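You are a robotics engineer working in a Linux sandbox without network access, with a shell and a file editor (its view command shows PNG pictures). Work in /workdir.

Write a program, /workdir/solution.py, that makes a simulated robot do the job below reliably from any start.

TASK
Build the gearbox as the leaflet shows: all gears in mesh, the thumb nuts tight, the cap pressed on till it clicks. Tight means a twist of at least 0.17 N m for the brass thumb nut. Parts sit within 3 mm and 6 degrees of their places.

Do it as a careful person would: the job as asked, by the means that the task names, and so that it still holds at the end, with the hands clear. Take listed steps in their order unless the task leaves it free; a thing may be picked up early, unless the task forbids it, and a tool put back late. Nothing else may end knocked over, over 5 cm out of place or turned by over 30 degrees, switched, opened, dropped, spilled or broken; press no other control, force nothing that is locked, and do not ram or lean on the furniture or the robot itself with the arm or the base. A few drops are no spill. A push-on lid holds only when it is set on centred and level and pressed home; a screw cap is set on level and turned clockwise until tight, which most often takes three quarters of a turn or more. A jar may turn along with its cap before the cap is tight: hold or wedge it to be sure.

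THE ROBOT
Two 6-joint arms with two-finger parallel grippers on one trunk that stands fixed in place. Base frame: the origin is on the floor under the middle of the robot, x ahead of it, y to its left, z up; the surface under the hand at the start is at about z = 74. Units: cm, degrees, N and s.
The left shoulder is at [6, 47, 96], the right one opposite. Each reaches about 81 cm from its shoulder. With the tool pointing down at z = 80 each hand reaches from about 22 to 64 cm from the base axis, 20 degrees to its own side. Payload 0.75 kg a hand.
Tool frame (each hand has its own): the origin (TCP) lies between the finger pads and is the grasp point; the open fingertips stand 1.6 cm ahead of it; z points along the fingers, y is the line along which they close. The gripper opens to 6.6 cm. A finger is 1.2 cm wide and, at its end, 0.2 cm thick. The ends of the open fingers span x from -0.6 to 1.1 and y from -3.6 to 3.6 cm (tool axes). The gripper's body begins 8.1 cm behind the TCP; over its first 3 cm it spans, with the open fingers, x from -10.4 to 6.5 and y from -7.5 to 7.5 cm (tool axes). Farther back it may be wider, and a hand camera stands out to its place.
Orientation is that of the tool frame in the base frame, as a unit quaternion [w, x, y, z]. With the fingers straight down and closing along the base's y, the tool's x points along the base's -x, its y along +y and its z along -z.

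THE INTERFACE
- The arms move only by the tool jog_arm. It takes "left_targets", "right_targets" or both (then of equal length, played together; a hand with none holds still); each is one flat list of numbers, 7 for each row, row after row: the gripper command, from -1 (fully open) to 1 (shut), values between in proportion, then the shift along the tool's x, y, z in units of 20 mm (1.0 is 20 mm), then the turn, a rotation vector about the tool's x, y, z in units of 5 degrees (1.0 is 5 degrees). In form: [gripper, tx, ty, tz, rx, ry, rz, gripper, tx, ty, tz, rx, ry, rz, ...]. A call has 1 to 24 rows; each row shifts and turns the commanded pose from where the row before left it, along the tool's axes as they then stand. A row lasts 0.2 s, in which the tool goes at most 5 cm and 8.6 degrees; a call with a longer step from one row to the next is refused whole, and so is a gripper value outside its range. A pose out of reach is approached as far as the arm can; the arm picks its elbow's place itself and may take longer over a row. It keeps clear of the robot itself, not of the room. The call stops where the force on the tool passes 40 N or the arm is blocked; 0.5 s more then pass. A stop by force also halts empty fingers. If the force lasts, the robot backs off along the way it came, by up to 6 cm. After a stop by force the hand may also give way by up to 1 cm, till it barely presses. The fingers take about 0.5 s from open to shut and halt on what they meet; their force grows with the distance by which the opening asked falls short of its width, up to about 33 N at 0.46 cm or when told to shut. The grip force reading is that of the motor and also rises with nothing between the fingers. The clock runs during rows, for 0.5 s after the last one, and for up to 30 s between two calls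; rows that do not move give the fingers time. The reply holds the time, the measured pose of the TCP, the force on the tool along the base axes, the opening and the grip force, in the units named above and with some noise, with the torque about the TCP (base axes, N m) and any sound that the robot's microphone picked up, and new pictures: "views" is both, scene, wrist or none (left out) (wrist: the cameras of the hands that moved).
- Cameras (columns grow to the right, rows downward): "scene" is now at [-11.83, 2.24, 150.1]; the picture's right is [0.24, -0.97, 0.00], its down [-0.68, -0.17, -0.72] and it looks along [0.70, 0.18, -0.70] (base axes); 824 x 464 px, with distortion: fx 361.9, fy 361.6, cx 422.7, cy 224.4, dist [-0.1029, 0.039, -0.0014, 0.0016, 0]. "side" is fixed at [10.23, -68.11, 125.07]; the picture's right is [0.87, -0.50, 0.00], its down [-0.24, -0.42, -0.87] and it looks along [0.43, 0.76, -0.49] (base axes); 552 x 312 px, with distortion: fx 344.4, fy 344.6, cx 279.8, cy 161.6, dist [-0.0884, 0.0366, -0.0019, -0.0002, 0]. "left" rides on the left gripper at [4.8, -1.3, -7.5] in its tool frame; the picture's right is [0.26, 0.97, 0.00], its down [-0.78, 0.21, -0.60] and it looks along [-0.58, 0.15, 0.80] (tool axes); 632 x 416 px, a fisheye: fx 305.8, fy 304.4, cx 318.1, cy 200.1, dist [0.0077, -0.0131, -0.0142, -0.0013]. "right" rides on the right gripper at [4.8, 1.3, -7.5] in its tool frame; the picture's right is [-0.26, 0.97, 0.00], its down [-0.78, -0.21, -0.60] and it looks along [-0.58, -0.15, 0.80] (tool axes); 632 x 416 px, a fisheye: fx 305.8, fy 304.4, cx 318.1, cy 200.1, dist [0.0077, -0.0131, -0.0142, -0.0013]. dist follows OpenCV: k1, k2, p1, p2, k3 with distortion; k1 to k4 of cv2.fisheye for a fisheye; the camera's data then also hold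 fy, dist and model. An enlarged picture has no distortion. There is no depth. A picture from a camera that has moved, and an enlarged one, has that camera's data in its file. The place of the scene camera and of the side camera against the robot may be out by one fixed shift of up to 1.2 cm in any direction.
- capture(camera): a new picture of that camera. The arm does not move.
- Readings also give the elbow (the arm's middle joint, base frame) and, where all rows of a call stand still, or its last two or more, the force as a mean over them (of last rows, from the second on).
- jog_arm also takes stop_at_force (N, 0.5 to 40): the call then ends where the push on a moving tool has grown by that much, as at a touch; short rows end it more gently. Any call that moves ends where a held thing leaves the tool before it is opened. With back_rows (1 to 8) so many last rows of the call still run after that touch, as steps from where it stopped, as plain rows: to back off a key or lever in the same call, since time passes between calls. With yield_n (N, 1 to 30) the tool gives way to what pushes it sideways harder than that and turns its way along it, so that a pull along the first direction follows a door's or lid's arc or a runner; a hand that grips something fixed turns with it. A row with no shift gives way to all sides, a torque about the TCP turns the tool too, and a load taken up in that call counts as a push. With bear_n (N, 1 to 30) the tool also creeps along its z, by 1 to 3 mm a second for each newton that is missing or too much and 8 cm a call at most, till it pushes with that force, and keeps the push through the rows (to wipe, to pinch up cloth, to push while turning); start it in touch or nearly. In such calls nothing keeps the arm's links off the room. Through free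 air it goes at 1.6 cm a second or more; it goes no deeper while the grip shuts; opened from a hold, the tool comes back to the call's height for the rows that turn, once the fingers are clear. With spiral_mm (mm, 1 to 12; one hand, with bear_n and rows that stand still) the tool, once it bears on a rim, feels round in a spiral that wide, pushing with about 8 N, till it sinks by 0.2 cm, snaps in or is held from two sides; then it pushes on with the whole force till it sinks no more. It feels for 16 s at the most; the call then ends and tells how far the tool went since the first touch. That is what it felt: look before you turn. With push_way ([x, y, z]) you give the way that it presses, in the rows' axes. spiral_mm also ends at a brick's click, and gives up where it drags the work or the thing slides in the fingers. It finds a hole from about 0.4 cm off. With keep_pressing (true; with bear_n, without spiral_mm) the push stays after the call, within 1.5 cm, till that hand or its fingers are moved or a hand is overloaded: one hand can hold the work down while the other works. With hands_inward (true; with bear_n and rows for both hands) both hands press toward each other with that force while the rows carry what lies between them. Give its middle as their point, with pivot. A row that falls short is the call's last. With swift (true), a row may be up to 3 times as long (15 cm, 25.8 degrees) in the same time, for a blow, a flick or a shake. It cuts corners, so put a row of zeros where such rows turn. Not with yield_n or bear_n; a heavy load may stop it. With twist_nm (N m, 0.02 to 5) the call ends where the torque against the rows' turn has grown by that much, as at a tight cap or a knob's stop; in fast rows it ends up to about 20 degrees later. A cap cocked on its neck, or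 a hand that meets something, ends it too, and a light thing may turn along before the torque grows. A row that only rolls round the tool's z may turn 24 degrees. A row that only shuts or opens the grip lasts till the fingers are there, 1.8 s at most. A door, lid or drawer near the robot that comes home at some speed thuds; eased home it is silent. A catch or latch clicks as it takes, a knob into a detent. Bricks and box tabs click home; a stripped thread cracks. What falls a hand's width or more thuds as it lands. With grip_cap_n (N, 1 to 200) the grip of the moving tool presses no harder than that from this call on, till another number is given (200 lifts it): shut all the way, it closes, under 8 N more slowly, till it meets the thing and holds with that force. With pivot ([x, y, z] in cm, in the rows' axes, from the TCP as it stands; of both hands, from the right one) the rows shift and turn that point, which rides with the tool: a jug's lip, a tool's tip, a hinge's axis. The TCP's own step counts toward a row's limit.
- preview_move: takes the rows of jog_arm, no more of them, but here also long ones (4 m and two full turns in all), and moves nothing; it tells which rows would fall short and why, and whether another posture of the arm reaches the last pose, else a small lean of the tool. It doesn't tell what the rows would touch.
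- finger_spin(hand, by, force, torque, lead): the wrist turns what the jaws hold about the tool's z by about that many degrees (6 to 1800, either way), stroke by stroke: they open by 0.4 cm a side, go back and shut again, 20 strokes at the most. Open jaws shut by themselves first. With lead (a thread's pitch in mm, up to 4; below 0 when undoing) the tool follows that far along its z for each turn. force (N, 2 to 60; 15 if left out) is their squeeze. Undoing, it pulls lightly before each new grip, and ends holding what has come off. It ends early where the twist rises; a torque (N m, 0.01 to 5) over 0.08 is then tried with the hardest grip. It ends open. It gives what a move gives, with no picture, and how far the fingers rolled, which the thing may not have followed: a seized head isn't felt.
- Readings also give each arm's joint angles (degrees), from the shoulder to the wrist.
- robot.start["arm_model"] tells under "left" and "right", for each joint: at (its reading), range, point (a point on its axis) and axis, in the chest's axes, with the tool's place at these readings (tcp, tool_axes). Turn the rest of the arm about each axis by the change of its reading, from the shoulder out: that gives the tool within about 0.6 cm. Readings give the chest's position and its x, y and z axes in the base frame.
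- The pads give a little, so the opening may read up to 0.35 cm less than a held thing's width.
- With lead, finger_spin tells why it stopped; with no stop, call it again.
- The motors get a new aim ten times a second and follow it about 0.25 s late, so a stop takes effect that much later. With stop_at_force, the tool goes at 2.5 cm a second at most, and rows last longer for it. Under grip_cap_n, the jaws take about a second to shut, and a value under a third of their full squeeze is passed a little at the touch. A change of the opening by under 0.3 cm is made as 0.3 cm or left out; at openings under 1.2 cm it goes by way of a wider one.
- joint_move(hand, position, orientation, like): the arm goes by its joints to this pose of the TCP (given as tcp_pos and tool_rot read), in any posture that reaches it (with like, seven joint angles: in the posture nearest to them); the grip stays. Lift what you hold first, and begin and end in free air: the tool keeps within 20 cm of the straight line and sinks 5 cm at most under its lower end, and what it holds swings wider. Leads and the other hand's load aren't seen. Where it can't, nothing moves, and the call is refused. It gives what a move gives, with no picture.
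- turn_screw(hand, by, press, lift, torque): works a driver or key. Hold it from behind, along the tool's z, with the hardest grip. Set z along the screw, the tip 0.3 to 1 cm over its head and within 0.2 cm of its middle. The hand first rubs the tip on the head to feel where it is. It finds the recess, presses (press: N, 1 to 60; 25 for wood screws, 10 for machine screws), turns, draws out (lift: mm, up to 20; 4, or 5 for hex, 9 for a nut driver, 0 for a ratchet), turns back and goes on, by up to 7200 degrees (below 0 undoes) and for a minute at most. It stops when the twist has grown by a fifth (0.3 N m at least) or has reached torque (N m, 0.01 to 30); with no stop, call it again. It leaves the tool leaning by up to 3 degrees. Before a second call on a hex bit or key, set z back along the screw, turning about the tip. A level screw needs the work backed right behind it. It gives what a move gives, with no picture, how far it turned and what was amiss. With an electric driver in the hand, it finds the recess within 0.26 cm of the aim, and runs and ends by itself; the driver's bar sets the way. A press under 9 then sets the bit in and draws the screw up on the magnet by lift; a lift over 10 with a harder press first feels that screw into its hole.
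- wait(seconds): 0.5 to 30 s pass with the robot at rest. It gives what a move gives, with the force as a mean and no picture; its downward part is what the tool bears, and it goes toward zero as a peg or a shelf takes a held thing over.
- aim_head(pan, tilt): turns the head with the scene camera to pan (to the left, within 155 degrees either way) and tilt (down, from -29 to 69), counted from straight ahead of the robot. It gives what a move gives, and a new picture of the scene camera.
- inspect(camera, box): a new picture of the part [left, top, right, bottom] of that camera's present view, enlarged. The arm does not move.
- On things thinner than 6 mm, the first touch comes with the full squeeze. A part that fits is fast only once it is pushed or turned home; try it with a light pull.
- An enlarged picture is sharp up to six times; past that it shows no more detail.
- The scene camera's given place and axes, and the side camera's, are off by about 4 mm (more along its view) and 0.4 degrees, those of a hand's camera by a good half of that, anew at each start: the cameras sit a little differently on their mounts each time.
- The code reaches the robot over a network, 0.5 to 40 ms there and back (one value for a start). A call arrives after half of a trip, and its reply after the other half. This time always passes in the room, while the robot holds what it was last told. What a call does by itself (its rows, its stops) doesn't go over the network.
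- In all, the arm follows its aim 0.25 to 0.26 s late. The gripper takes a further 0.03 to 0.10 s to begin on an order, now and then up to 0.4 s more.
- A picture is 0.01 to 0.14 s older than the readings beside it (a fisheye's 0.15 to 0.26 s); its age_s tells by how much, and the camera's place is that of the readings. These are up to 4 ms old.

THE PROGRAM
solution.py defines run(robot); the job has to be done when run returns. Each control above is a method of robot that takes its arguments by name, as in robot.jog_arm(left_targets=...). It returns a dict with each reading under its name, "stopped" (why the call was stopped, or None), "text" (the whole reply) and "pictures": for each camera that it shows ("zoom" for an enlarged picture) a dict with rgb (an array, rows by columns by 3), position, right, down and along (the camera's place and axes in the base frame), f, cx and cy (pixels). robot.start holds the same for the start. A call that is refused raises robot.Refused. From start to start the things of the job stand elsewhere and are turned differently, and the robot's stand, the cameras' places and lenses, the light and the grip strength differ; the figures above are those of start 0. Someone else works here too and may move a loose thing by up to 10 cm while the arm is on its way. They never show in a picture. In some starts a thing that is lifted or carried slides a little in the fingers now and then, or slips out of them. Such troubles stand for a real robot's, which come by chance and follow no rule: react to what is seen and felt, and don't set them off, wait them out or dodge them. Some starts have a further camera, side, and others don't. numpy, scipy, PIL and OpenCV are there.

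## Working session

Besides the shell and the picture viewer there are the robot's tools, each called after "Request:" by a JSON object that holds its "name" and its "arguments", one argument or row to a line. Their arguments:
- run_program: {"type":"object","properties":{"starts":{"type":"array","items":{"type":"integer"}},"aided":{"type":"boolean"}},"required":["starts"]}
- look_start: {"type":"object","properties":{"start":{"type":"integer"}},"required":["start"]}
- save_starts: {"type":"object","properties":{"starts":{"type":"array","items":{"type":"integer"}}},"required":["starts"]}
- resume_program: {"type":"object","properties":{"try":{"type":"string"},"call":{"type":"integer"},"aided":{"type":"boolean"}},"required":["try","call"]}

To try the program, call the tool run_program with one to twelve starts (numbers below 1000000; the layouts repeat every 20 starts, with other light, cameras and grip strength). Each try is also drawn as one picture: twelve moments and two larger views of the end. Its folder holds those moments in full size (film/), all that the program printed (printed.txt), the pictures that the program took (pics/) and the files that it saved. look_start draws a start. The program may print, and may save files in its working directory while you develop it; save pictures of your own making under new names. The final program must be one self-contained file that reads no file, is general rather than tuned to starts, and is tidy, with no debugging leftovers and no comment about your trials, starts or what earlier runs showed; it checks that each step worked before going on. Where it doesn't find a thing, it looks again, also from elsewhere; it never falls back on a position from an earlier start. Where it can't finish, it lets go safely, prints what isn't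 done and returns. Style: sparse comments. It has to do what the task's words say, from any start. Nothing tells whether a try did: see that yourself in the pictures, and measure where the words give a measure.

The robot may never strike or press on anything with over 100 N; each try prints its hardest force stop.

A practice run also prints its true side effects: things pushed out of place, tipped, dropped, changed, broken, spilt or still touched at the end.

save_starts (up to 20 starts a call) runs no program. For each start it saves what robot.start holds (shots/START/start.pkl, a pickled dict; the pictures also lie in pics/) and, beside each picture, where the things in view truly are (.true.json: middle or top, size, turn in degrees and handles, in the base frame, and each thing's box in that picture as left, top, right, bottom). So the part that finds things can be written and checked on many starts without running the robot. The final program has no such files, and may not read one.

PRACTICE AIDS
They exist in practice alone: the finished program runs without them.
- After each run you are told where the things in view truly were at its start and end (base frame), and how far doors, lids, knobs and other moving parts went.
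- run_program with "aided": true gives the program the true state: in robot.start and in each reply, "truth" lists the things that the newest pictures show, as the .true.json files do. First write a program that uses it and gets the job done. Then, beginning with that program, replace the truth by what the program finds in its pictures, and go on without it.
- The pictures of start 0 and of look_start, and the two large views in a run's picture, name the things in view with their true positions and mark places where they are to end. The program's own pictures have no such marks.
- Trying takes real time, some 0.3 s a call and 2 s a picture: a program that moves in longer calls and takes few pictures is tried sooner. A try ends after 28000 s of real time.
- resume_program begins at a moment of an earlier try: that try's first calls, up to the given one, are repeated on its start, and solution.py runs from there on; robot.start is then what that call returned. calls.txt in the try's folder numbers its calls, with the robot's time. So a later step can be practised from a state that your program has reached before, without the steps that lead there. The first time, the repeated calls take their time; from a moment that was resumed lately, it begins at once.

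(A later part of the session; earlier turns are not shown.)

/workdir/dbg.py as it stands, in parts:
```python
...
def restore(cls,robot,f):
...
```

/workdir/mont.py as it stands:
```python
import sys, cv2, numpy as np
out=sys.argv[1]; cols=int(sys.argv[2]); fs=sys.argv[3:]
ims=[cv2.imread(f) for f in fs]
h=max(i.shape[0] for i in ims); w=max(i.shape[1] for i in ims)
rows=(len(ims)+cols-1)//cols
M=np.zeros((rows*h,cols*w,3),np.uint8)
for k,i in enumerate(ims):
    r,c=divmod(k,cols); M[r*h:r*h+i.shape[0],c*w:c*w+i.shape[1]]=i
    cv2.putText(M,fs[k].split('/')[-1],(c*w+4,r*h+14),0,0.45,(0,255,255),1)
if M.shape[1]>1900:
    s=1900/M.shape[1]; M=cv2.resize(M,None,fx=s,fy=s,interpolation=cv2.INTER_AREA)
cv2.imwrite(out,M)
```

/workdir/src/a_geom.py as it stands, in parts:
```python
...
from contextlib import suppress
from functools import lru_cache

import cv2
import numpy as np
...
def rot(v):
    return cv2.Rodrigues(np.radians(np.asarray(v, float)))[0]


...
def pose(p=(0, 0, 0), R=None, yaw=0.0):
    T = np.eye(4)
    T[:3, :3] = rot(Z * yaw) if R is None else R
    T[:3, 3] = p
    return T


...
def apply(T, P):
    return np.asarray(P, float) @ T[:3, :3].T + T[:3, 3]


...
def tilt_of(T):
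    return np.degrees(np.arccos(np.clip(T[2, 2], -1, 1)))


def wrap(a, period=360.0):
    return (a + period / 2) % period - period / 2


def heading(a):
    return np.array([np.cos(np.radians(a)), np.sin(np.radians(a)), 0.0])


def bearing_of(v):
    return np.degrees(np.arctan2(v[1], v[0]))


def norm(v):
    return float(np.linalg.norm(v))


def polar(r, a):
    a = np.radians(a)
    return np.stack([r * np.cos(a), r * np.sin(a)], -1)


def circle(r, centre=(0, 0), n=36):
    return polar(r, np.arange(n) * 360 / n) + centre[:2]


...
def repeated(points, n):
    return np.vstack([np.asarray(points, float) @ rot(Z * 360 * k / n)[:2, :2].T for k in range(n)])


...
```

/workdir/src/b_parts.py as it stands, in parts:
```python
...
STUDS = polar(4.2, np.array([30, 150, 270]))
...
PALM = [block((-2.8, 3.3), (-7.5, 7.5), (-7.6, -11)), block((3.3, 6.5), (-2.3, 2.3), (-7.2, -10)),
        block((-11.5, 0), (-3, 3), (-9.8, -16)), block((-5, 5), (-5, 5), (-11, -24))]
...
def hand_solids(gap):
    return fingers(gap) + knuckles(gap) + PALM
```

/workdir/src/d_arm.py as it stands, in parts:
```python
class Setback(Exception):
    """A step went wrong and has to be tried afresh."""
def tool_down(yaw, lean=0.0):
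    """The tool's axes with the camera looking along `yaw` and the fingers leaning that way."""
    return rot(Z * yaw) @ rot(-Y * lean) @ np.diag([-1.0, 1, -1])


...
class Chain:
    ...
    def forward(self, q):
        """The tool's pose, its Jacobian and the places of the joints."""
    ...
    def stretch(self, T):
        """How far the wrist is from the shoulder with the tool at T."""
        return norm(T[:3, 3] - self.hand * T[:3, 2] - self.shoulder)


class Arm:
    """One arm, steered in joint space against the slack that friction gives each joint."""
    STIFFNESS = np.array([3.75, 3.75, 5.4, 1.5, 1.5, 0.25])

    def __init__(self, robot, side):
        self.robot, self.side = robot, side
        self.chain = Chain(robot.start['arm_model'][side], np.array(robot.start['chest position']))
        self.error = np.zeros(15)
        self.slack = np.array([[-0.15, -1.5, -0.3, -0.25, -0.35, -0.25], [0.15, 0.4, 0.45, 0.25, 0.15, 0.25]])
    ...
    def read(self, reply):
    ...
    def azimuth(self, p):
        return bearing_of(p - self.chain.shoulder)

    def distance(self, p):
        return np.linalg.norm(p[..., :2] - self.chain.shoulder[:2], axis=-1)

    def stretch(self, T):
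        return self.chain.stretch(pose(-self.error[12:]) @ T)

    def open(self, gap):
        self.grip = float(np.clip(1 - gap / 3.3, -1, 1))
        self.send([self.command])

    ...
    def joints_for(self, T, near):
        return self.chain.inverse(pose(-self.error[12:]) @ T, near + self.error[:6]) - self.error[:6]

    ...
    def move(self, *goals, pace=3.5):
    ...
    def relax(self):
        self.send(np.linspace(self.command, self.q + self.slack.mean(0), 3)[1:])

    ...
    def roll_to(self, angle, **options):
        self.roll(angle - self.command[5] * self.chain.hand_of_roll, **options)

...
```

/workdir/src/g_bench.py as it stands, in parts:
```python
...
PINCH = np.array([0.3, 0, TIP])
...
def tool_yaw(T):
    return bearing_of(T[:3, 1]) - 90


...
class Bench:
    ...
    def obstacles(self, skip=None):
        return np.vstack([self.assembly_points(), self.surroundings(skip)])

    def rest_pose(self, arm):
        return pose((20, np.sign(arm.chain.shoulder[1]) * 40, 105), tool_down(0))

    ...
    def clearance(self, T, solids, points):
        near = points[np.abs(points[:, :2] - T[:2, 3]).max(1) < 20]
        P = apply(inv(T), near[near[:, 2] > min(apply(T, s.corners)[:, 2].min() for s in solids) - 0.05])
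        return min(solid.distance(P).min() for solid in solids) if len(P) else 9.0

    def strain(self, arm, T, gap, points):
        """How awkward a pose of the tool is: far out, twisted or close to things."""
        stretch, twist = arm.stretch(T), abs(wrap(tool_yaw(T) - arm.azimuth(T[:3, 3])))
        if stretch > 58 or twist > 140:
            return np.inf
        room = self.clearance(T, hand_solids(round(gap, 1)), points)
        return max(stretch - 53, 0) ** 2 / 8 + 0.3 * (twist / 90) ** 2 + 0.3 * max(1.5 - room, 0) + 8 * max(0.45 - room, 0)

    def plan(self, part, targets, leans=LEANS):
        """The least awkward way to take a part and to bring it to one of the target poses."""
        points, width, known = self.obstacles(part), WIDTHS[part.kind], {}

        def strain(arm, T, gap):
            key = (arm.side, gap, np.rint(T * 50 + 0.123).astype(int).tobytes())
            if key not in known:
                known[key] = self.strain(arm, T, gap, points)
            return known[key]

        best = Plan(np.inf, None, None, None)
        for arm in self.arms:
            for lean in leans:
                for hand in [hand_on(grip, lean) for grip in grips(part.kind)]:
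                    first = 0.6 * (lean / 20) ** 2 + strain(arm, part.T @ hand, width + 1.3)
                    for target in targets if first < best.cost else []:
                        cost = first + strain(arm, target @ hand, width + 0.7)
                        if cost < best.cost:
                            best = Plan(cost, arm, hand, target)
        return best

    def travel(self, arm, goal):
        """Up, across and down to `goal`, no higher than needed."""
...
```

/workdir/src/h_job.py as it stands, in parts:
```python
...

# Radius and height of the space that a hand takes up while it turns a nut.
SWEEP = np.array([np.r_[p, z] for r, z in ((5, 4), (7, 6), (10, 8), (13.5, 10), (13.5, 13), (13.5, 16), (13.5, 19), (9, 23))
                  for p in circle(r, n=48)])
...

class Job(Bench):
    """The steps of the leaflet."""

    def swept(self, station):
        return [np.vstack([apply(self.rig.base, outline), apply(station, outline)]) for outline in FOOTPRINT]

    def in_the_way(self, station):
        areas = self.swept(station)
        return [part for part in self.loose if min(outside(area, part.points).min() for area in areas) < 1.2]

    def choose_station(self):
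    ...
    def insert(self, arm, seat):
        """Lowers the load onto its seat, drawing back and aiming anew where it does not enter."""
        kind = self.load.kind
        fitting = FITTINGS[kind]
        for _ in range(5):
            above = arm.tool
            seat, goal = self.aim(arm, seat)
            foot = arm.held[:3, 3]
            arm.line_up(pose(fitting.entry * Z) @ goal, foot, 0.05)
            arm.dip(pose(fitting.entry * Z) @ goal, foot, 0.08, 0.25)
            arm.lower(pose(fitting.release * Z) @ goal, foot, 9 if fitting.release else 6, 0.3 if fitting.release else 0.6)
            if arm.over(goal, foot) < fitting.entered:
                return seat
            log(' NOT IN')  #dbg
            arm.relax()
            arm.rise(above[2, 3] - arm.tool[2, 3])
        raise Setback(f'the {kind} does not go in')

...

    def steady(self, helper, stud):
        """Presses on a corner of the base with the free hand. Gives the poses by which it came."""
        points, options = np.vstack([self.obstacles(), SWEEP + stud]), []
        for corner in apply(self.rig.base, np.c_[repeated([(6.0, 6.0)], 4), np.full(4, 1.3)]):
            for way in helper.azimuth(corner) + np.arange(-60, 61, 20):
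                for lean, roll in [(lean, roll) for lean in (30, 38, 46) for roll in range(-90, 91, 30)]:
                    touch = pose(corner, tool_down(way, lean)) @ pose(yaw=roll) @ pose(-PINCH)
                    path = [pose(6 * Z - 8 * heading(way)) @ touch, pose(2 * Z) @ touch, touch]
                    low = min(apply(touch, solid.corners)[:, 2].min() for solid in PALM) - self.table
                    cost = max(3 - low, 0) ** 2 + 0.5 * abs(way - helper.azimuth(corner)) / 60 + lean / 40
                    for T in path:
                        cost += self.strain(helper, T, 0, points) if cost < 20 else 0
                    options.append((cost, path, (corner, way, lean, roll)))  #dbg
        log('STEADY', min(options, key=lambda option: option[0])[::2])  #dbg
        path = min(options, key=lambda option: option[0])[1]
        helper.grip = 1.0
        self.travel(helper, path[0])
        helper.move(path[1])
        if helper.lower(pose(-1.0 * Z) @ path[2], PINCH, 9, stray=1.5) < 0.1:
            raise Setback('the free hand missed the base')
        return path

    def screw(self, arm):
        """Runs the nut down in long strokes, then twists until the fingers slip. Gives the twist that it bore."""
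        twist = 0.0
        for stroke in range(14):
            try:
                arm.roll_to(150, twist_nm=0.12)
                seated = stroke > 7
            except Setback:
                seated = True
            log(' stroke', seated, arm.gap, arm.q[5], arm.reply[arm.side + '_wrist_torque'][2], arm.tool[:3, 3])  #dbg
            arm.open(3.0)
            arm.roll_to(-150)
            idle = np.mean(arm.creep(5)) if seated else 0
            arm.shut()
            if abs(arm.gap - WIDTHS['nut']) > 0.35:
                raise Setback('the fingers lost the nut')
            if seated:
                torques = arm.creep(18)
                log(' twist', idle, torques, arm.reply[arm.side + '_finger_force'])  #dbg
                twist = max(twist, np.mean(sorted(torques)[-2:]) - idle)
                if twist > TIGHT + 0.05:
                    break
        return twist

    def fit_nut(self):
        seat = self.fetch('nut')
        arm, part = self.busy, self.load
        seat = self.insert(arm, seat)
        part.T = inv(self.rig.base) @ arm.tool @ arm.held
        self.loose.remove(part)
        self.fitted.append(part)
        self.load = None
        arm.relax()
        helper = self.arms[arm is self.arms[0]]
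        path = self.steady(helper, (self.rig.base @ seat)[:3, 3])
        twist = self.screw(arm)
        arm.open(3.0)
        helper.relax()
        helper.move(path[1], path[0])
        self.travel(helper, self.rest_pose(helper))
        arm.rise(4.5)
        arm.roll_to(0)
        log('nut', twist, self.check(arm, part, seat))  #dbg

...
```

```bash
cd /workdir; grep -v "taken\|  line\|  lower" runs/032_start105/log.txt | cut -c1-260
```

```text
527 0  travel right [ 20. -40. 105.] level 83.8
535 542 survey [('crank', [33.9, 19.6]), ('cap', [54.0, -9.9]), ('nut', [33.6, 10.2]), ('nut', [28.5, 8.6]), ('nut', [52.1, 18.4])]
535 542 plan nut 1.22
535 542 PICK nut [33.59 10.19 74.06] cost 1.22 left lean 0.0 stretch 45.95 55.86
535 542  travel left [33.59 10.19 80.41] level 80.4
538 548  spot nut 0.53 [ 0.04  0.05  0.02  0.02 -0.01  0.  ]
546 554  dip [ 0.82 -0.18  0.48]
547 555  gap 2.24 [0.88 0.05 0.12]
548 556  travel left [41.03  3.56 84.17] level 80.8
551 559  hand nut 0.57 2.24 [-0.01 -0.    0.02 -0.29 -0.04 -0.1 ]
553 560  base 0.48 [-0.01  0.01  0.1 ]
565 571  dip [ 0.7   0.36 -2.38]
567 573 STEADY (np.float64(3.7011188845114393), (array([34.88, -7.32, 75.37]), np.float64(73.94994656361493), 46, -30))
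567 573  travel right [ 32.25 -15.9   82.67] level 82.7
578 591  stroke False 2.24 -149.3 0.02 [41.02  3.65 81.24]
582 600  stroke False 2.24 -149.01 0.03 [41.03  3.66 81.29]
586 610  stroke False 2.24 -149.06 -0.02 [41.2   3.62 81.36]
590 619  stroke False 2.24 -149.28 0.06 [41.05  3.67 81.19]
594 628  stroke False 2.24 -149.19 0.03 [41.07  3.66 81.3 ]
598 637  stroke False 2.24 -149.07 0.08 [41.08  3.6  81.31]
602 646  stroke False 2.24 -149.3 0.05 [41.06  3.7  81.18]
606 655   STOPPED jog_arm stopped in row 14 (left hand): the torque grew by the amount asked; the commanded pose is now the measured one
606 655  stroke True 2.16 -135.62 -0.12 [41.35  3.75 81.33]
632 678  twist 0.02 [0.26, 0.28, 0.23, 0.16, 0.15, 0.13, 0.12, 0.17, 0.22, 0.31, 0.27, 0.26, 0.29, 0.2, 0.22, 0.13, 0.1, 0.12] 22.9
635 682  travel right [ 20. -40. 105.] level 84.6
636 684   SHORT ["right hand out of reach, approached as far as the arm can: row 7 (row 7: the arm can't take that pose from this posture; short by 0.6 cm and 2.0 degrees)"]
636 684 SETBACK the arm fell short
```

```bash
cd /workdir && cat > t18.py <<'E'
exec(open('dev.py').read()); exec(open('dbg.py').read())
def log(*a): print(*a)
job=restore(Job,None,'runs/028_start105/cp_0527_cover.pkl'); a=job.arms[1]
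touch=pose([34.88,-7.32,75.37],tool_down(73.95,46))@pose(yaw=-30)@pose(-PINCH)
P=pose(6*Z-8*heading(73.95))@touch
q=a.q
for T in (touch,P): q=a.joints_for(T,q); print(q)
a.q=q; a.follow=lambda path:[print(x) for x in path]
job.travel(a,job.rest_pose(a)); print(a.chain.range.T)
E
python3 t18.py; tail -5 runs/032_start105/calls.txt | cut -c1-300; python3 mont.py v/a.png 3 runs/032_start105/film/*0[4-9]*.png; ls runs/032_start105/film
```

```text
[ 44.94  34.01 119.48 -50.97 -26.04   0.81]
[ 37.21  16.32 135.5  -64.31 -28.26   8.04]
 travel right [ 20. -40. 105.] level 82.7
[ 37.21  16.32 135.5  -64.31 -28.26   8.04]
[ 38.34  12.77 137.58 -63.49 -24.33  11.39]
[ 39.57   9.22 139.34 -63.84 -20.13  15.93]
[ 40.8    5.74 140.76 -66.9  -15.88  23.19]
[ 42.11   2.33 141.86 -74.95 -11.62  35.39]
[ 43.35  -0.96 142.65 -95.93  -8.18  60.46]
[  44.61   -4.11  143.17 -136.98   -7.21  105.49]
[  45.74   -7.1   143.41 -168.69   -9.94  141.08]
[  46.84   -9.9   143.41 -182.87  -14.31  159.01]
[  47.75  -12.52  143.2  -188.67  -19.18  168.45]
[  48.59  -14.93  142.79 -191.62  -24.23  174.93]
[  49.2   -17.16  142.24 -192.76  -29.23  179.48]
[  49.7   -19.19  141.54 -193.3   -34.21  183.32]
[  49.94  -21.08  140.76 -193.16  -39.02  186.4 ]
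[  50.05  -22.8   139.88 -192.88  -43.75  189.23]
[  49.88  -24.41  138.95 -192.24  -48.26  191.63]
[  49.57  -25.88  137.95 -191.58  -52.68  193.92]
[  48.96  -27.3   136.95 -190.69  -56.86  195.9 ]
[  48.2   -28.59  135.9  -189.81  -60.96  197.82]
[  47.13  -29.86  134.86 -188.77  -64.83  199.49]
[  45.9   -31.03  133.79 -187.75  -68.61  201.1 ]
[  44.36  -32.21  132.74 -186.6   -72.19  202.48]
[  42.63  -33.28  131.66 -185.49  -75.7   203.8 ]
[  40.57  -34.38  130.62 -184.26  -79.03  204.9 ]
[  38.31  -35.38  129.54 -183.07  -82.31  205.9 ]
[  35.69  -36.39  128.49 -181.78  -85.42  206.66]
[  32.83  -37.29  127.39 -180.54  -88.51  207.31]
[  29.58  -38.2   126.32 -179.21  -91.46  207.67]
[  26.06  -38.98  125.19 -177.94  -94.41  207.87]
[  26.06  -38.98  125.19 -177.94  -94.41  207.87]
[[-175. -104.    2. -175. -105. -175.]
 [ 175.   70.  178.  175.  126.  175.]]
632 678.4 s jog_arm
633 679.3 s jog_arm
634 680.2 s jog_arm
635 681.6 s jog_arm
636 683.5 s jog_arm
00_504s.png
01_531s.png
02_531s.png
03_542s.png
04_571s.png
05_571s.png
06_601s.png
07_601s.png
08_634s.png
09_668s.png
10_668s.png
11_684s.png
```

```bash
cd /workdir && python3 - <<'E'
p='src/d_arm.py'; s=open(p).read()
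s=s.replace('''        return norm(T[:3, 3] - self.hand * T[:3, 2] - self.shoulder)
''','''        return norm(T[:3, 3] - self.hand * T[:3, 2] - self.shoulder)

    def wrist(self, T):
        """Roughly how far the wrist is swivelled, bent and rolled with the tool at T."""
        d = T[:3, 3] - self.hand * T[:3, 2] - self.shoulder
        side = heading(bearing_of(d) + 90)
        forearm = rot(side * np.degrees(np.arccos(min(norm(d) / self.length, 1)))) @ d / norm(d)
        hinge = np.cross(forearm, T[:3, 2])
        hinge /= norm(hinge) + 1e-9
        return np.degrees(np.arccos([hinge @ side, forearm @ T[:3, 2], hinge @ T[:3, 1]]))
''')
open(p,'w').write(s)
p='src/g_bench.py'; s=open(p).read()
a=s.index("        stretch, twist = arm.stretch(T)"); b=s.index("    def plan(")
s=s[:a]+'''        stretch = arm.stretch(T)
        if stretch > 58:
            return np.inf
        swivel, bend, roll = arm.chain.wrist(T)
        if swivel > 85 or bend < 13 or roll > 145:
            return np.inf
        room = self.clearance(T, hand_solids(round(gap, 1)), points)
        posture = max(stretch - 53, 0) ** 2 / 8 + (max(25 - bend, 0) / 8) ** 2 + (swivel / 90) ** 2 + 0.3 * (roll / 90) ** 2
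        return posture + 0.3 * max(1.5 - room, 0) + 8 * max(0.45 - room, 0)

'''+s[b:]
open(p,'w').write(s)
p='src/h_job.py'; s=open(p).read()
a=s.index("    def steady("); b=s.index("        helper.grip = 1.0")
s=s[:a]+'''    def way_in(self, helper, stud):
        """Three poses that bring the free hand onto a corner of the base, clear of the hand over `stud`."""
        points, best = np.vstack([self.obstacles(), SWEEP + stud]), (np.inf, None)
        for corner in apply(self.rig.base, np.c_[repeated([(6.0, 6.0)], 4), np.full(4, 1.3)]):
            for way in helper.azimuth(corner) + np.arange(-80, 81, 20):
                for lean, roll in [(lean, roll) for lean in (22, 30, 38, 46) for roll in range(-150, 151, 30)]:
                    touch = pose(corner, tool_down(way, lean)) @ pose(yaw=roll) @ pose(-PINCH)
                    path = [pose(7 * Z + 5 * (corner - stud) / norm(corner - stud)) @ touch, pose(2 * Z) @ touch, touch]
                    low = min(apply(touch, solid.corners)[:, 2].min() for solid in PALM) - self.table
                    cost = max(3 - low, 0) ** 2 + lean / 40
                    for T in path:
                        cost += self.strain(helper, T, 0, points) if cost < best[0] else 0
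                    if cost < best[0]:
                        best = cost, path
                        self.why = (corner, way - helper.azimuth(corner), lean, roll)  #dbg
        log('STEADY', best[0], self.why)  #dbg
        return best[1]

    def steady(self, helper, path):
        """Presses the base down with the free hand."""
'''+s[b:]
s=s.replace("""            raise Setback('the free hand missed the base')
        return path
""","""            raise Setback('the free hand missed the base')
""")
s=s.replace("""        path = self.steady(helper, (self.rig.base @ seat)[:3, 3])
""","""        path = self.way_in(helper, (self.rig.base @ seat)[:3, 3])
        self.steady(helper, path)
""")
open(p,'w').write(s)
E
cat > t18.py <<'E'
exec(open('dev.py').read()); exec(open('dbg.py').read())
def log(*a): pass
job=restore(Job,None,'runs/028_start105/cp_0527_cover.pkl'); job.loose=[]; job.clutter=np.zeros((0,3))
a=job.arms[0]; print(a.chain.wrist(a.chain.forward(a.q)[0]),a.q)
for x,y,yaw in [(40,0,-80),(36,0,-100),(38,8,-90),(38,-8,-90),(35,-16,-90),(38,0,-2)]:
    job.rig.state[30:34]=x,y,74,yaw
    for p in STUDS:
        stud=apply(job.rig.base,np.r_[p,4.7]); k=int(np.argmin([a.distance(stud) for a in job.arms])); h=job.arms[1-k]; t=time.time()
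        path=job.way_in(h,stud)
        pts=SWEEP+stud
        q=h.joints_for(job.rest_pose(h),np.array([26.,-40,125,0,93,0])); h.q=q; out=[]; h.follow=lambda P:out.extend(P); job.travel(h,path[0]); h.q=out[-1]; h.move(*path[1:]); out=np.array(out)
        print((x,y,yaw),h.side,job.why,'room',[round(job.clearance(T,hand_solids(0),pts),1) for T in path],'q',out[-1].round(0),'min q5',out[:,4].min().round(0),'max',np.abs(out[:,[3,5]]).max(0).round(0),'%.1fs'%(time.time()-t))
E
python3 t18.py
```

```text
[ 3.07 93.17 25.68] [ 28.63 -40.83 125.69  -3.06  92.34  25.68]
(40, 0, -80) left (array([44.87,  6.95, 75.3 ]), np.float64(-39.99999999999999), 38, -150) room [np.float64(1.3), np.float64(-0.5), np.float64(0.3)] q [36. 44. 91. 57. 32. 49.] min q5 32.0 max [57. 53.] 0.8s
(40, 0, -80) right (array([35.13, -6.95, 75.3 ]), np.float64(60.0), 46, -120) room [np.float64(2.4), np.float64(0.3), np.float64(1.0)] q [ 35.  43.  98.  68.  50. 114.] min q5 50.0 max [ 68. 116.] 0.9s
(40, 0, -80) left (array([44.87,  6.95, 75.3 ]), np.float64(-59.99999999999999), 46, -120) room [np.float64(3.1), np.float64(0.4), np.float64(1.0)] q [31. 52. 79. 57. 52.  3.] min q5 52.0 max [57. 26.] 0.6s
(36, 0, -100) left (array([31.13,  6.95, 75.3 ]), np.float64(-60.0), 46, 120) room [np.float64(2.2), np.float64(0.1), np.float64(1.0)] q [ 40.  41. 104.  65.  48. 106.] min q5 48.0 max [ 65. 110.] 0.9s
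(36, 0, -100) right (array([40.87, -6.95, 75.3 ]), np.float64(80.0), 38, -150) room [np.float64(1.1), np.float64(-0.4), np.float64(0.2)] q [34. 53. 71. 44. 66. 95.] min q5 66.0 max [44. 97.] 0.9s
(36, 0, -100) right (array([40.87, -6.95, 75.3 ]), np.float64(80.0), 46, 30) room [np.float64(2.8), np.float64(0.6), np.float64(0.2)] q [ 32.  56.  68.  51.  70. -89.] min q5 46.0 max [51. 89.] 0.8s
(38, 8, -90) right (array([32. ,  2. , 75.3]), np.float64(-40.0), 38, -90) room [np.float64(0.0), np.float64(-0.6), np.float64(-0.8)] q [ 72.  44.  91. -57.  33.   9.] min q5 33.0 max [57. 31.] 0.7s
(38, 8, -90) right (array([32. ,  2. , 75.3]), np.float64(39.99999999999999), 46, -120) room [np.float64(2.4), np.float64(0.3), np.float64(0.9)] q [  49.   44.   96.   81.   35. -238.] min q5 3.0 max [ 91. 238.] 0.9s
(38, 8, -90) right (array([44. ,  2. , 75.3]), np.float64(39.99999999999999), 46, 120) room [np.float64(1.5), np.float64(-0.0), np.float64(0.4)] q [40. 54. 74. 67. 38. 22.] min q5 38.0 max [67. 35.] 0.6s
(38, -8, -90) left (array([32. , -2. , 75.3]), np.float64(-39.99999999999999), 46, 120) room [np.float64(2.4), np.float64(0.3), np.float64(0.9)] q [  50.   44.   96.   77.   34. -241.] min q5 2.0 max [ 87. 241.] 0.6s
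(38, -8, -90) left (array([32. , -2. , 75.3]), np.float64(40.0), 38, 90) room [np.float64(0.0), np.float64(-0.6), np.float64(-0.8)] q [ 74.  44.  91. -62.  33.   7.] min q5 33.0 max [62. 29.] 0.9s
(38, -8, -90) left (array([44. , -2. , 75.3]), np.float64(-39.99999999999999), 46, -120) room [np.float64(1.5), np.float64(-0.0), np.float64(0.4)] q [42. 54. 75. 62. 37. 18.] min q5 37.0 max [62. 33.] 0.4s
(35, -16, -90) left (array([ 29. , -10. ,  75.3]), np.float64(-40.0), 46, 120) room [np.float64(2.1), np.float64(0.3), np.float64(0.7)] q [  58.   52.   78.   64.   36. -225.] min q5 6.0 max [ 71. 227.] 0.6s
(35, -16, -90) left (array([ 29. , -10. ,  75.3]), np.float64(40.0), 38, 90) room [np.float64(-0.1), np.float64(-0.6), np.float64(-0.9)] q [ 79.  53.  72. -51.  38.  -8.] min q5 38.0 max [51. 31.] 0.8s
(35, -16, -90) left (array([ 41. , -10. ,  75.3]), np.float64(-40.0), 46, -120) room [np.float64(1.8), np.float64(0.0), np.float64(0.8)] q [49. 63. 55. 51. 42. 33.] min q5 42.0 max [51. 38.] 0.4s
(38, 0, -2) right (array([31.79, -5.79, 75.3 ]), np.float64(-40.0), 38, 120) room [np.float64(2.8), np.float64(-0.0), np.float64(0.4)] q [ 70.  35. 110. -72.  30. 239.] min q5 20.0 max [ 72. 239.] 0.9s
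(38, 0, -2) right (array([43.79, -6.21, 75.3 ]), np.float64(60.0), 46, 120) room [np.float64(3.4), np.float64(0.8), np.float64(1.4)] q [31. 52. 79. 61. 53.  6.] min q5 53.0 max [61. 28.] 1.1s
(38, 0, -2) left (array([44.21,  5.79, 75.3 ]), np.float64(-60.0), 46, -120) room [np.float64(3.3), np.float64(0.4), np.float64(0.9)] q [33. 53. 78. 56. 53.  4.] min q5 53.0 max [56. 26.] 0.7s
```

```bash
cd /workdir && python3 - <<'E'
p='src/g_bench.py'; s=open(p).read()
s=s.replace('''        stretch = arm.stretch(T)
        if stretch > 58:
''','''        stretch = arm.stretch(T)
        if stretch > 58 or abs(wrap(tool_yaw(T) - arm.azimuth(T[:3, 3]))) > 140:
''').replace("swivel > 85 or bend < 13 or roll > 145","swivel > 75 or bend < 13 or roll > 150")
open(p,'w').write(s)
p='src/h_job.py'; s=open(p).read()
a=s.index("\n# Radius and height of the space"); b=s.index("TIGHT = ")
s=s[:a]+"""# The wrist's roll at both ends of a stroke on a nut; the gripper's motor then swings on the arm's outer side.
STROKES = dict(left=(-155, 15), right=(-15, 155))
"""+s[b:]
s=s.replace('''

class Job(Bench):''','''

def sweep(arm, stud):
    """Points around the space that a hand takes up while it turns the nut on `stud`."""
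    first, last = STROKES[arm.side]
    motor = polar(13.5, arm.azimuth(stud) - np.linspace(first - 22, last + 22, 30))
    rings = [(circle(r, n=48), z) for r, z in ((5, 4), (7, 6), (10, 8), (10, 10.5), (10, 13), (9, 16), (9, 19), (9, 23))]
    return stud + np.array([np.r_[p, z] for ring, z in rings + [(motor, z) for z in (10, 13, 16, 19)] for p in ring])


class Job(Bench):''',1)
s=s.replace("def way_in(self, helper, stud):","def way_in(self, helper, arm, stud):").replace("SWEEP + stud","sweep(arm, stud)")
s=s.replace("for lean in (22, 30, 38, 46) for roll in range(-150, 151, 30)","for lean in (14, 22, 30, 38) for roll in range(-150, 151, 30)")
s=s.replace("self.way_in(helper, (self","self.way_in(helper, arm, (self")
s=s.replace("""        twist = 0.0
        for stroke in range(14):
            try:
                arm.roll_to(150, twist_nm=0.12)
                seated = stroke > 7
""","""        twist, (first, last) = 0.0, STROKES[arm.side]
        for stroke in range(20):
            try:
                arm.roll_to(last, twist_nm=0.12)
                seated = stroke > 13
""").replace("arm.roll_to(-150)","arm.roll_to(first)")
s=s.replace("""        arm.relax()
        helper = self""","""        arm.relax()
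        arm.roll_to(STROKES[arm.side][0])
        helper = self""")
open(p,'w').write(s)
E
sed -i 's/job.way_in(h,stud)/job.way_in(h,job.arms[k],stud)/; s/pts=SWEEP+stud/pts=sweep(job.arms[k],stud)/' t18.py; python3 t18.py | sed 's/np.float64//g'
```

```text
[ 3.07 93.17 25.68] [ 28.63 -40.83 125.69  -3.06  92.34  25.68]
(40, 0, -80) left (array([33.05,  4.87, 75.3 ]), (40.0), 30, 60) room [(3.9), (0.7), (0.6)] q [ 68.  37. 102. -52.  29.  28.] min q5 29.0 max [52. 31.] 0.9s
(40, 0, -80) right (array([35.13, -6.95, 75.3 ]), (40.0), 38, 90) room [(3.8), (0.7), (0.8)] q [ 41.  37. 107.  73.  30. -23.] min q5 30.0 max [73. 30.] 1.1s
(40, 0, -80) left (array([44.87,  6.95, 75.3 ]), (-39.99999999999999), 38, -150) room [(1.6), (-0.3), (0.6)] q [36. 44. 91. 57. 32. 49.] min q5 32.0 max [57. 57.] 0.6s
(36, 0, -100) left (array([31.13,  6.95, 75.3 ]), (-40.0), 38, -90) room [(3.7), (0.8), (0.6)] q [ 46.  34. 113.  73.  29. -32.] min q5 29.0 max [73. 32.] 0.9s
(36, 0, -100) right (array([29.05, -4.87, 75.3 ]), (-40.0), 30, 30) room [(3.7), (1.0), (0.7)] q [ 70.  34. 107. -51.  28. 126.] min q5 28.0 max [ 51. 126.] 1.1s
(36, 0, -100) right (array([40.87, -6.95, 75.3 ]), (80.0), 38, -150) room [(2.4), (-0.3), (0.6)] q [34. 53. 71. 44. 66. 95.] min q5 66.0 max [44. 98.] 0.8s
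(38, 8, -90) right (array([32. ,  2. , 75.3]), (-20.0), 38, -30) room [(1.7), (-0.5), (-0.7)] q [ 67.  40.  99. -67.  16.  61.] min q5 16.0 max [67. 61.] 0.9s
(38, 8, -90) right (array([32. ,  2. , 75.3]), (-20.0), 30, -60) room [(3.6), (0.5), (0.8)] q [ 66.  41.  93. -32.  21.  -5.] min q5 21.0 max [32. 31.] 0.9s
(38, 8, -90) right (array([44. ,  2. , 75.3]), (39.99999999999999), 38, 150) room [(1.3), (-0.2), (0.4)] q [42. 54. 70. 49. 39. 68.] min q5 39.0 max [49. 73.] 0.7s
(38, -8, -90) left (array([32. , -2. , 75.3]), (20.0), 30, 60) room [(3.6), (0.5), (0.8)] q [ 68.  41.  93. -38.  21.  -7.] min q5 21.0 max [38. 28.] 0.7s
(38, -8, -90) left (array([32. , -2. , 75.3]), (20.0), 38, 30) room [(1.7), (-0.5), (-0.7)] q [ 69.  40.  99. -73.  16.  59.] min q5 16.0 max [73. 59.] 1.2s
(38, -8, -90) left (array([44. , -2. , 75.3]), (-39.99999999999999), 38, -150) room [(1.3), (-0.2), (0.4)] q [44. 54. 71. 45. 38. 65.] min q5 38.0 max [45. 70.] 0.4s
(35, -16, -90) left (array([ 29. , -10. ,  75.3]), (0.0), 30, 30) room [(3.8), (1.0), (0.6)] q [ 69.  49.  77.  -4.  23. -31.] min q5 23.0 max [20. 32.] 0.5s
(35, -16, -90) left (array([ 29. , -10. ,  75.3]), (20.0), 38, 30) room [(1.3), (-0.6), (-0.9)] q [ 75.  48.  81. -49.  20.  33.] min q5 20.0 max [49. 43.] 0.8s
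(35, -16, -90) left (array([ 41. , -10. ,  75.3]), (-20.0), 38, -150) room [(0.3), (-1.1), (-0.8)] q [55. 57. 63. 30. 27. 99.] min q5 27.0 max [ 30. 101.] 0.6s
(38, 0, -2) right (array([31.79, -5.79, 75.3 ]), (-40.0), 30, -60) room [(4.0), (0.9), (0.8)] q [ 67.  35. 105. -49.  29.  34.] min q5 29.0 max [49. 34.] 0.8s
(38, 0, -2) right (array([43.79, -6.21, 75.3 ]), (60.0), 38, 120) room [(2.5), (-0.1), (0.5)] q [33. 50. 77. 51. 51. 17.] min q5 51.0 max [51. 29.] 1.2s
(38, 0, -2) left (array([32.21,  6.21, 75.3 ]), (40.0), 38, 90) room [(3.0), (0.1), (0.4)] q [ 71.  36. 109. -76.  30.  25.] min q5 30.0 max [76. 26.] 0.8s
```

```bash
cd /workdir && python3 - <<'E'
p='src/h_job.py'; s=open(p).read()
a=s.index("# The wrist's roll at both ends"); b=s.index("TIGHT = ")
s=s[:a]+s[b:]
s=s.replace('''def sweep(arm, stud):
    """Points around the space that a hand takes up while it turns the nut on `stud`."""
    first, last = STROKES[arm.side]
    motor = polar(13.5, arm.azimuth(stud) - np.linspace(first - 22, last + 22, 30))
''','''def sweep(arm, stud, stroke):
    """Points around the space that a hand over `stud` takes up while it rolls between the two angles of `stroke`."""
    motor = polar(13.5, arm.azimuth(stud) - np.linspace(stroke[0] - 22, stroke[1] + 22, 30))
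''')
a=s.index("    def way_in("); b=s.index("    def steady(")
s=s[:a]+'''    def way_in(self, helper, arm, stud):
        """Three poses that bring the free hand onto a corner of the base, and the stroke that this leaves the other."""
        options = []
        for corner in apply(self.rig.base, np.c_[repeated([(6.0, 6.0)], 4), np.full(4, 1.3)]):
            for way in helper.azimuth(corner) + np.arange(-80, 81, 20):
                for lean, roll in product((22, 30, 38), range(-150, 151, 30)):
                    touch = pose(corner, tool_down(way, lean)) @ pose(yaw=roll) @ pose(-PINCH)
                    low = min(apply(touch, solid.corners)[:, 2].min() for solid in PALM) - self.table
                    back = 7 * Z + 5 * (corner - stud) / norm(corner - stud)
                    options.append((max(3 - low, 0) ** 2 + lean / 40, [pose(back) @ touch, pose(1.3 * Z) @ touch, touch]))
        best = (np.inf, None, None)
        for length in (170, 135, 100):
            stroke = (-160, length - 160) if arm.side == 'left' else (160 - length, 160)
            points = np.vstack([self.obstacles(), sweep(arm, stud, stroke)])
            for cost, path in options:
                cost += (170 - length) / 100
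                for T in path[::-1]:
                    cost += self.strain(helper, T, 0, points) if cost < best[0] else 0
                if cost < best[0]:
                    best = cost, path, stroke
        if best[0] > 25:
            raise Setback('the free hand cannot hold the base')
        log('STEADY', best[0], best[2], apply(best[1][2], PINCH), tilt_of(-best[1][2]), helper.chain.wrist(best[1][2]))  #dbg
        return best[1:]

'''+s[b:]
s=s.replace("def screw(self, arm):","def screw(self, arm, stroke):")
s=s.replace("""        twist, (first, last) = 0.0, STROKES[arm.side]
        for stroke in range(20):
            try:
                arm.roll_to(last, twist_nm=0.12)
                seated = stroke > 13
""","""        twist, (first, last) = 0.0, stroke
        for turned in range(0, 3300, last - first):
            try:
                arm.roll_to(last, twist_nm=0.12)
                seated = turned > 2400
""")
s=s.replace("""        arm.roll_to(STROKES[arm.side][0])
        helper = self.arms[arm is self.arms[0]]
        path = self.way_in(helper, arm, (self.rig.base @ seat)[:3, 3])
        self.steady(helper, path)
        twist = self.screw(arm)
""","""        helper = self.arms[arm is self.arms[0]]
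        path, stroke = self.way_in(helper, arm, (self.rig.base @ seat)[:3, 3])
        arm.roll_to(np.clip(arm.q[5] * arm.chain.hand_of_roll, stroke[0], stroke[0] + 60))
        self.steady(helper, path)
        twist = self.screw(arm, stroke)
""")
open(p,'w').write(s)
p='src/a_geom.py'; s=open(p).read()
s=s.replace("from functools import lru_cache\n","from functools import lru_cache\nfrom itertools import product\n"); open(p,'w').write(s)
E
cat > t18.py <<'E'
exec(open('dev.py').read()); exec(open('dbg.py').read())
def log(*a): pass
job=restore(Job,None,'runs/028_start105/cp_0527_cover.pkl'); job.loose=[]; job.clutter=np.zeros((0,3))
for x,y,yaw in [(40,0,-80),(36,0,-100),(38,8,-90),(38,-8,-90),(35,-16,-90),(38,0,-2)]:
    job.rig.state[30:34]=x,y,74,yaw
    for p in STUDS:
        stud=apply(job.rig.base,np.r_[p,4.7]); k=int(np.argmin([a.distance(stud) for a in job.arms])); h=job.arms[1-k]; t=time.time()
        path,stroke=job.way_in(h,job.arms[k],stud)
        pts=sweep(job.arms[k],stud,stroke)
        q=h.joints_for(job.rest_pose(h),np.array([26.,-40,125,0,93,0])); h.q=q; out=[]; h.follow=lambda P:out.extend(P); job.travel(h,path[0]); h.q=out[-1]; h.move(*path[1:]); out=np.array(out)
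        print((x,y,yaw),h.side,stroke,apply(path[2],PINCH)[:2].round(0),round(tilt_of(-path[2])),'room',np.array([job.clearance(T,hand_solids(0),pts) for T in path]).round(1),'q',out[-1].round(0),'min q5',out[:,4].min().round(0),'max',np.abs(out[:,[3,5]]).max(0).round(0),'%.1fs'%(time.time()-t))
E
python3 t18.py
```

```text
(40, 0, -80) left (-10, 160) [33.  5.] 30 room [3.9 0.9 0.6] q [ 68.  37. 102. -52.  29.  28.] min q5 29.0 max [52. 31.] 3.2s
(40, 0, -80) right (-160, -25) [35. -7.] 38 room [3.4 0.7 0.5] q [ 38.  42.  95.  57.  46. -24.] min q5 46.0 max [57. 28.] 3.1s
(40, 0, -80) left (60, 160) [45.  7.] 38 room [3.5 0.7 0.6] q [ 34.  50.  77.  46.  50. -16.] min q5 50.0 max [46. 25.] 3.0s
(36, 0, -100) left (25, 160) [31.  7.] 38 room [3.  0.5 0.4] q [ 43.  39. 102.  54.  44. -32.] min q5 44.0 max [54. 32.] 3.2s
(36, 0, -100) right (-160, -25) [41. -7.] 38 room [3.5 0.5 0.4] q [ 34.  46.  85.  53.  49. -18.] min q5 49.0 max [53. 28.] 3.1s
(36, 0, -100) right (-160, -60) [41. -7.] 38 room [3.5 1.1 1.1] q [ 34.  54.  69.  44.  66. -24.] min q5 60.0 max [44. 28.] 3.2s
(38, 8, -90) right (-160, 10) [32.  2.] 38 room [ 1.7 -0.4 -0.7] q [ 67.  40.  99. -67.  16.  61.] min q5 16.0 max [67. 61.] 2.7s
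(38, 8, -90) right (-160, 10) [32.  2.] 30 room [3.6 0.8 0.8] q [ 66.  41.  93. -32.  21.  -5.] min q5 21.0 max [32. 31.] 2.2s
(38, 8, -90) right (-160, -60) [44.  2.] 38 room [3.  0.2 0.2] q [42. 54. 69. 49. 39.  9.] min q5 39.0 max [49. 31.] 2.4s
(38, -8, -90) left (-10, 160) [32. -2.] 30 room [3.6 0.8 0.8] q [ 68.  41.  93. -38.  21.  -7.] min q5 21.0 max [38. 28.] 2.1s
(38, -8, -90) left (-10, 160) [32. -2.] 38 room [ 1.7 -0.4 -0.7] q [ 69.  40.  99. -73.  16.  59.] min q5 16.0 max [73. 59.] 2.8s
(38, -8, -90) left (60, 160) [44. -2.] 38 room [3.  0.2 0.2] q [44. 54. 70. 44. 38.  6.] min q5 38.0 max [44. 28.] 2.1s
(35, -16, -90) left (-10, 160) [ 29. -10.] 30 room [3.8 0.6 0.6] q [ 69.  49.  77.  -4.  23. -31.] min q5 23.0 max [20. 32.] 0.9s
(35, -16, -90) left (-10, 160) [ 29. -10.] 38 room [ 1.3 -0.5 -0.9] q [ 75.  48.  81. -49.  20.  33.] min q5 20.0 max [49. 43.] 1.5s
(35, -16, -90) left (60, 160) [ 41. -10.] 38 room [ 2.  -0.2 -0.1] q [55. 58. 62. 29. 28. 39.] min q5 28.0 max [29. 41.] 1.4s
(38, 0, -2) right (-160, 10) [32. -6.] 30 room [4.  1.1 0.8] q [ 67.  35. 105. -49.  29.  34.] min q5 29.0 max [49. 34.] 3.1s
(38, 0, -2) right (-160, -60) [44. -6.] 38 room [4.  1.2 1.1] q [ 33.  50.  77.  51.  51. -13.] min q5 51.0 max [51. 28.] 3.6s
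(38, 0, -2) left (60, 160) [44.  6.] 38 room [4.4 1.4 1.1] q [ 35.  51.  76.  45.  51. -15.] min q5 51.0 max [45. 25.] 3.2s
```

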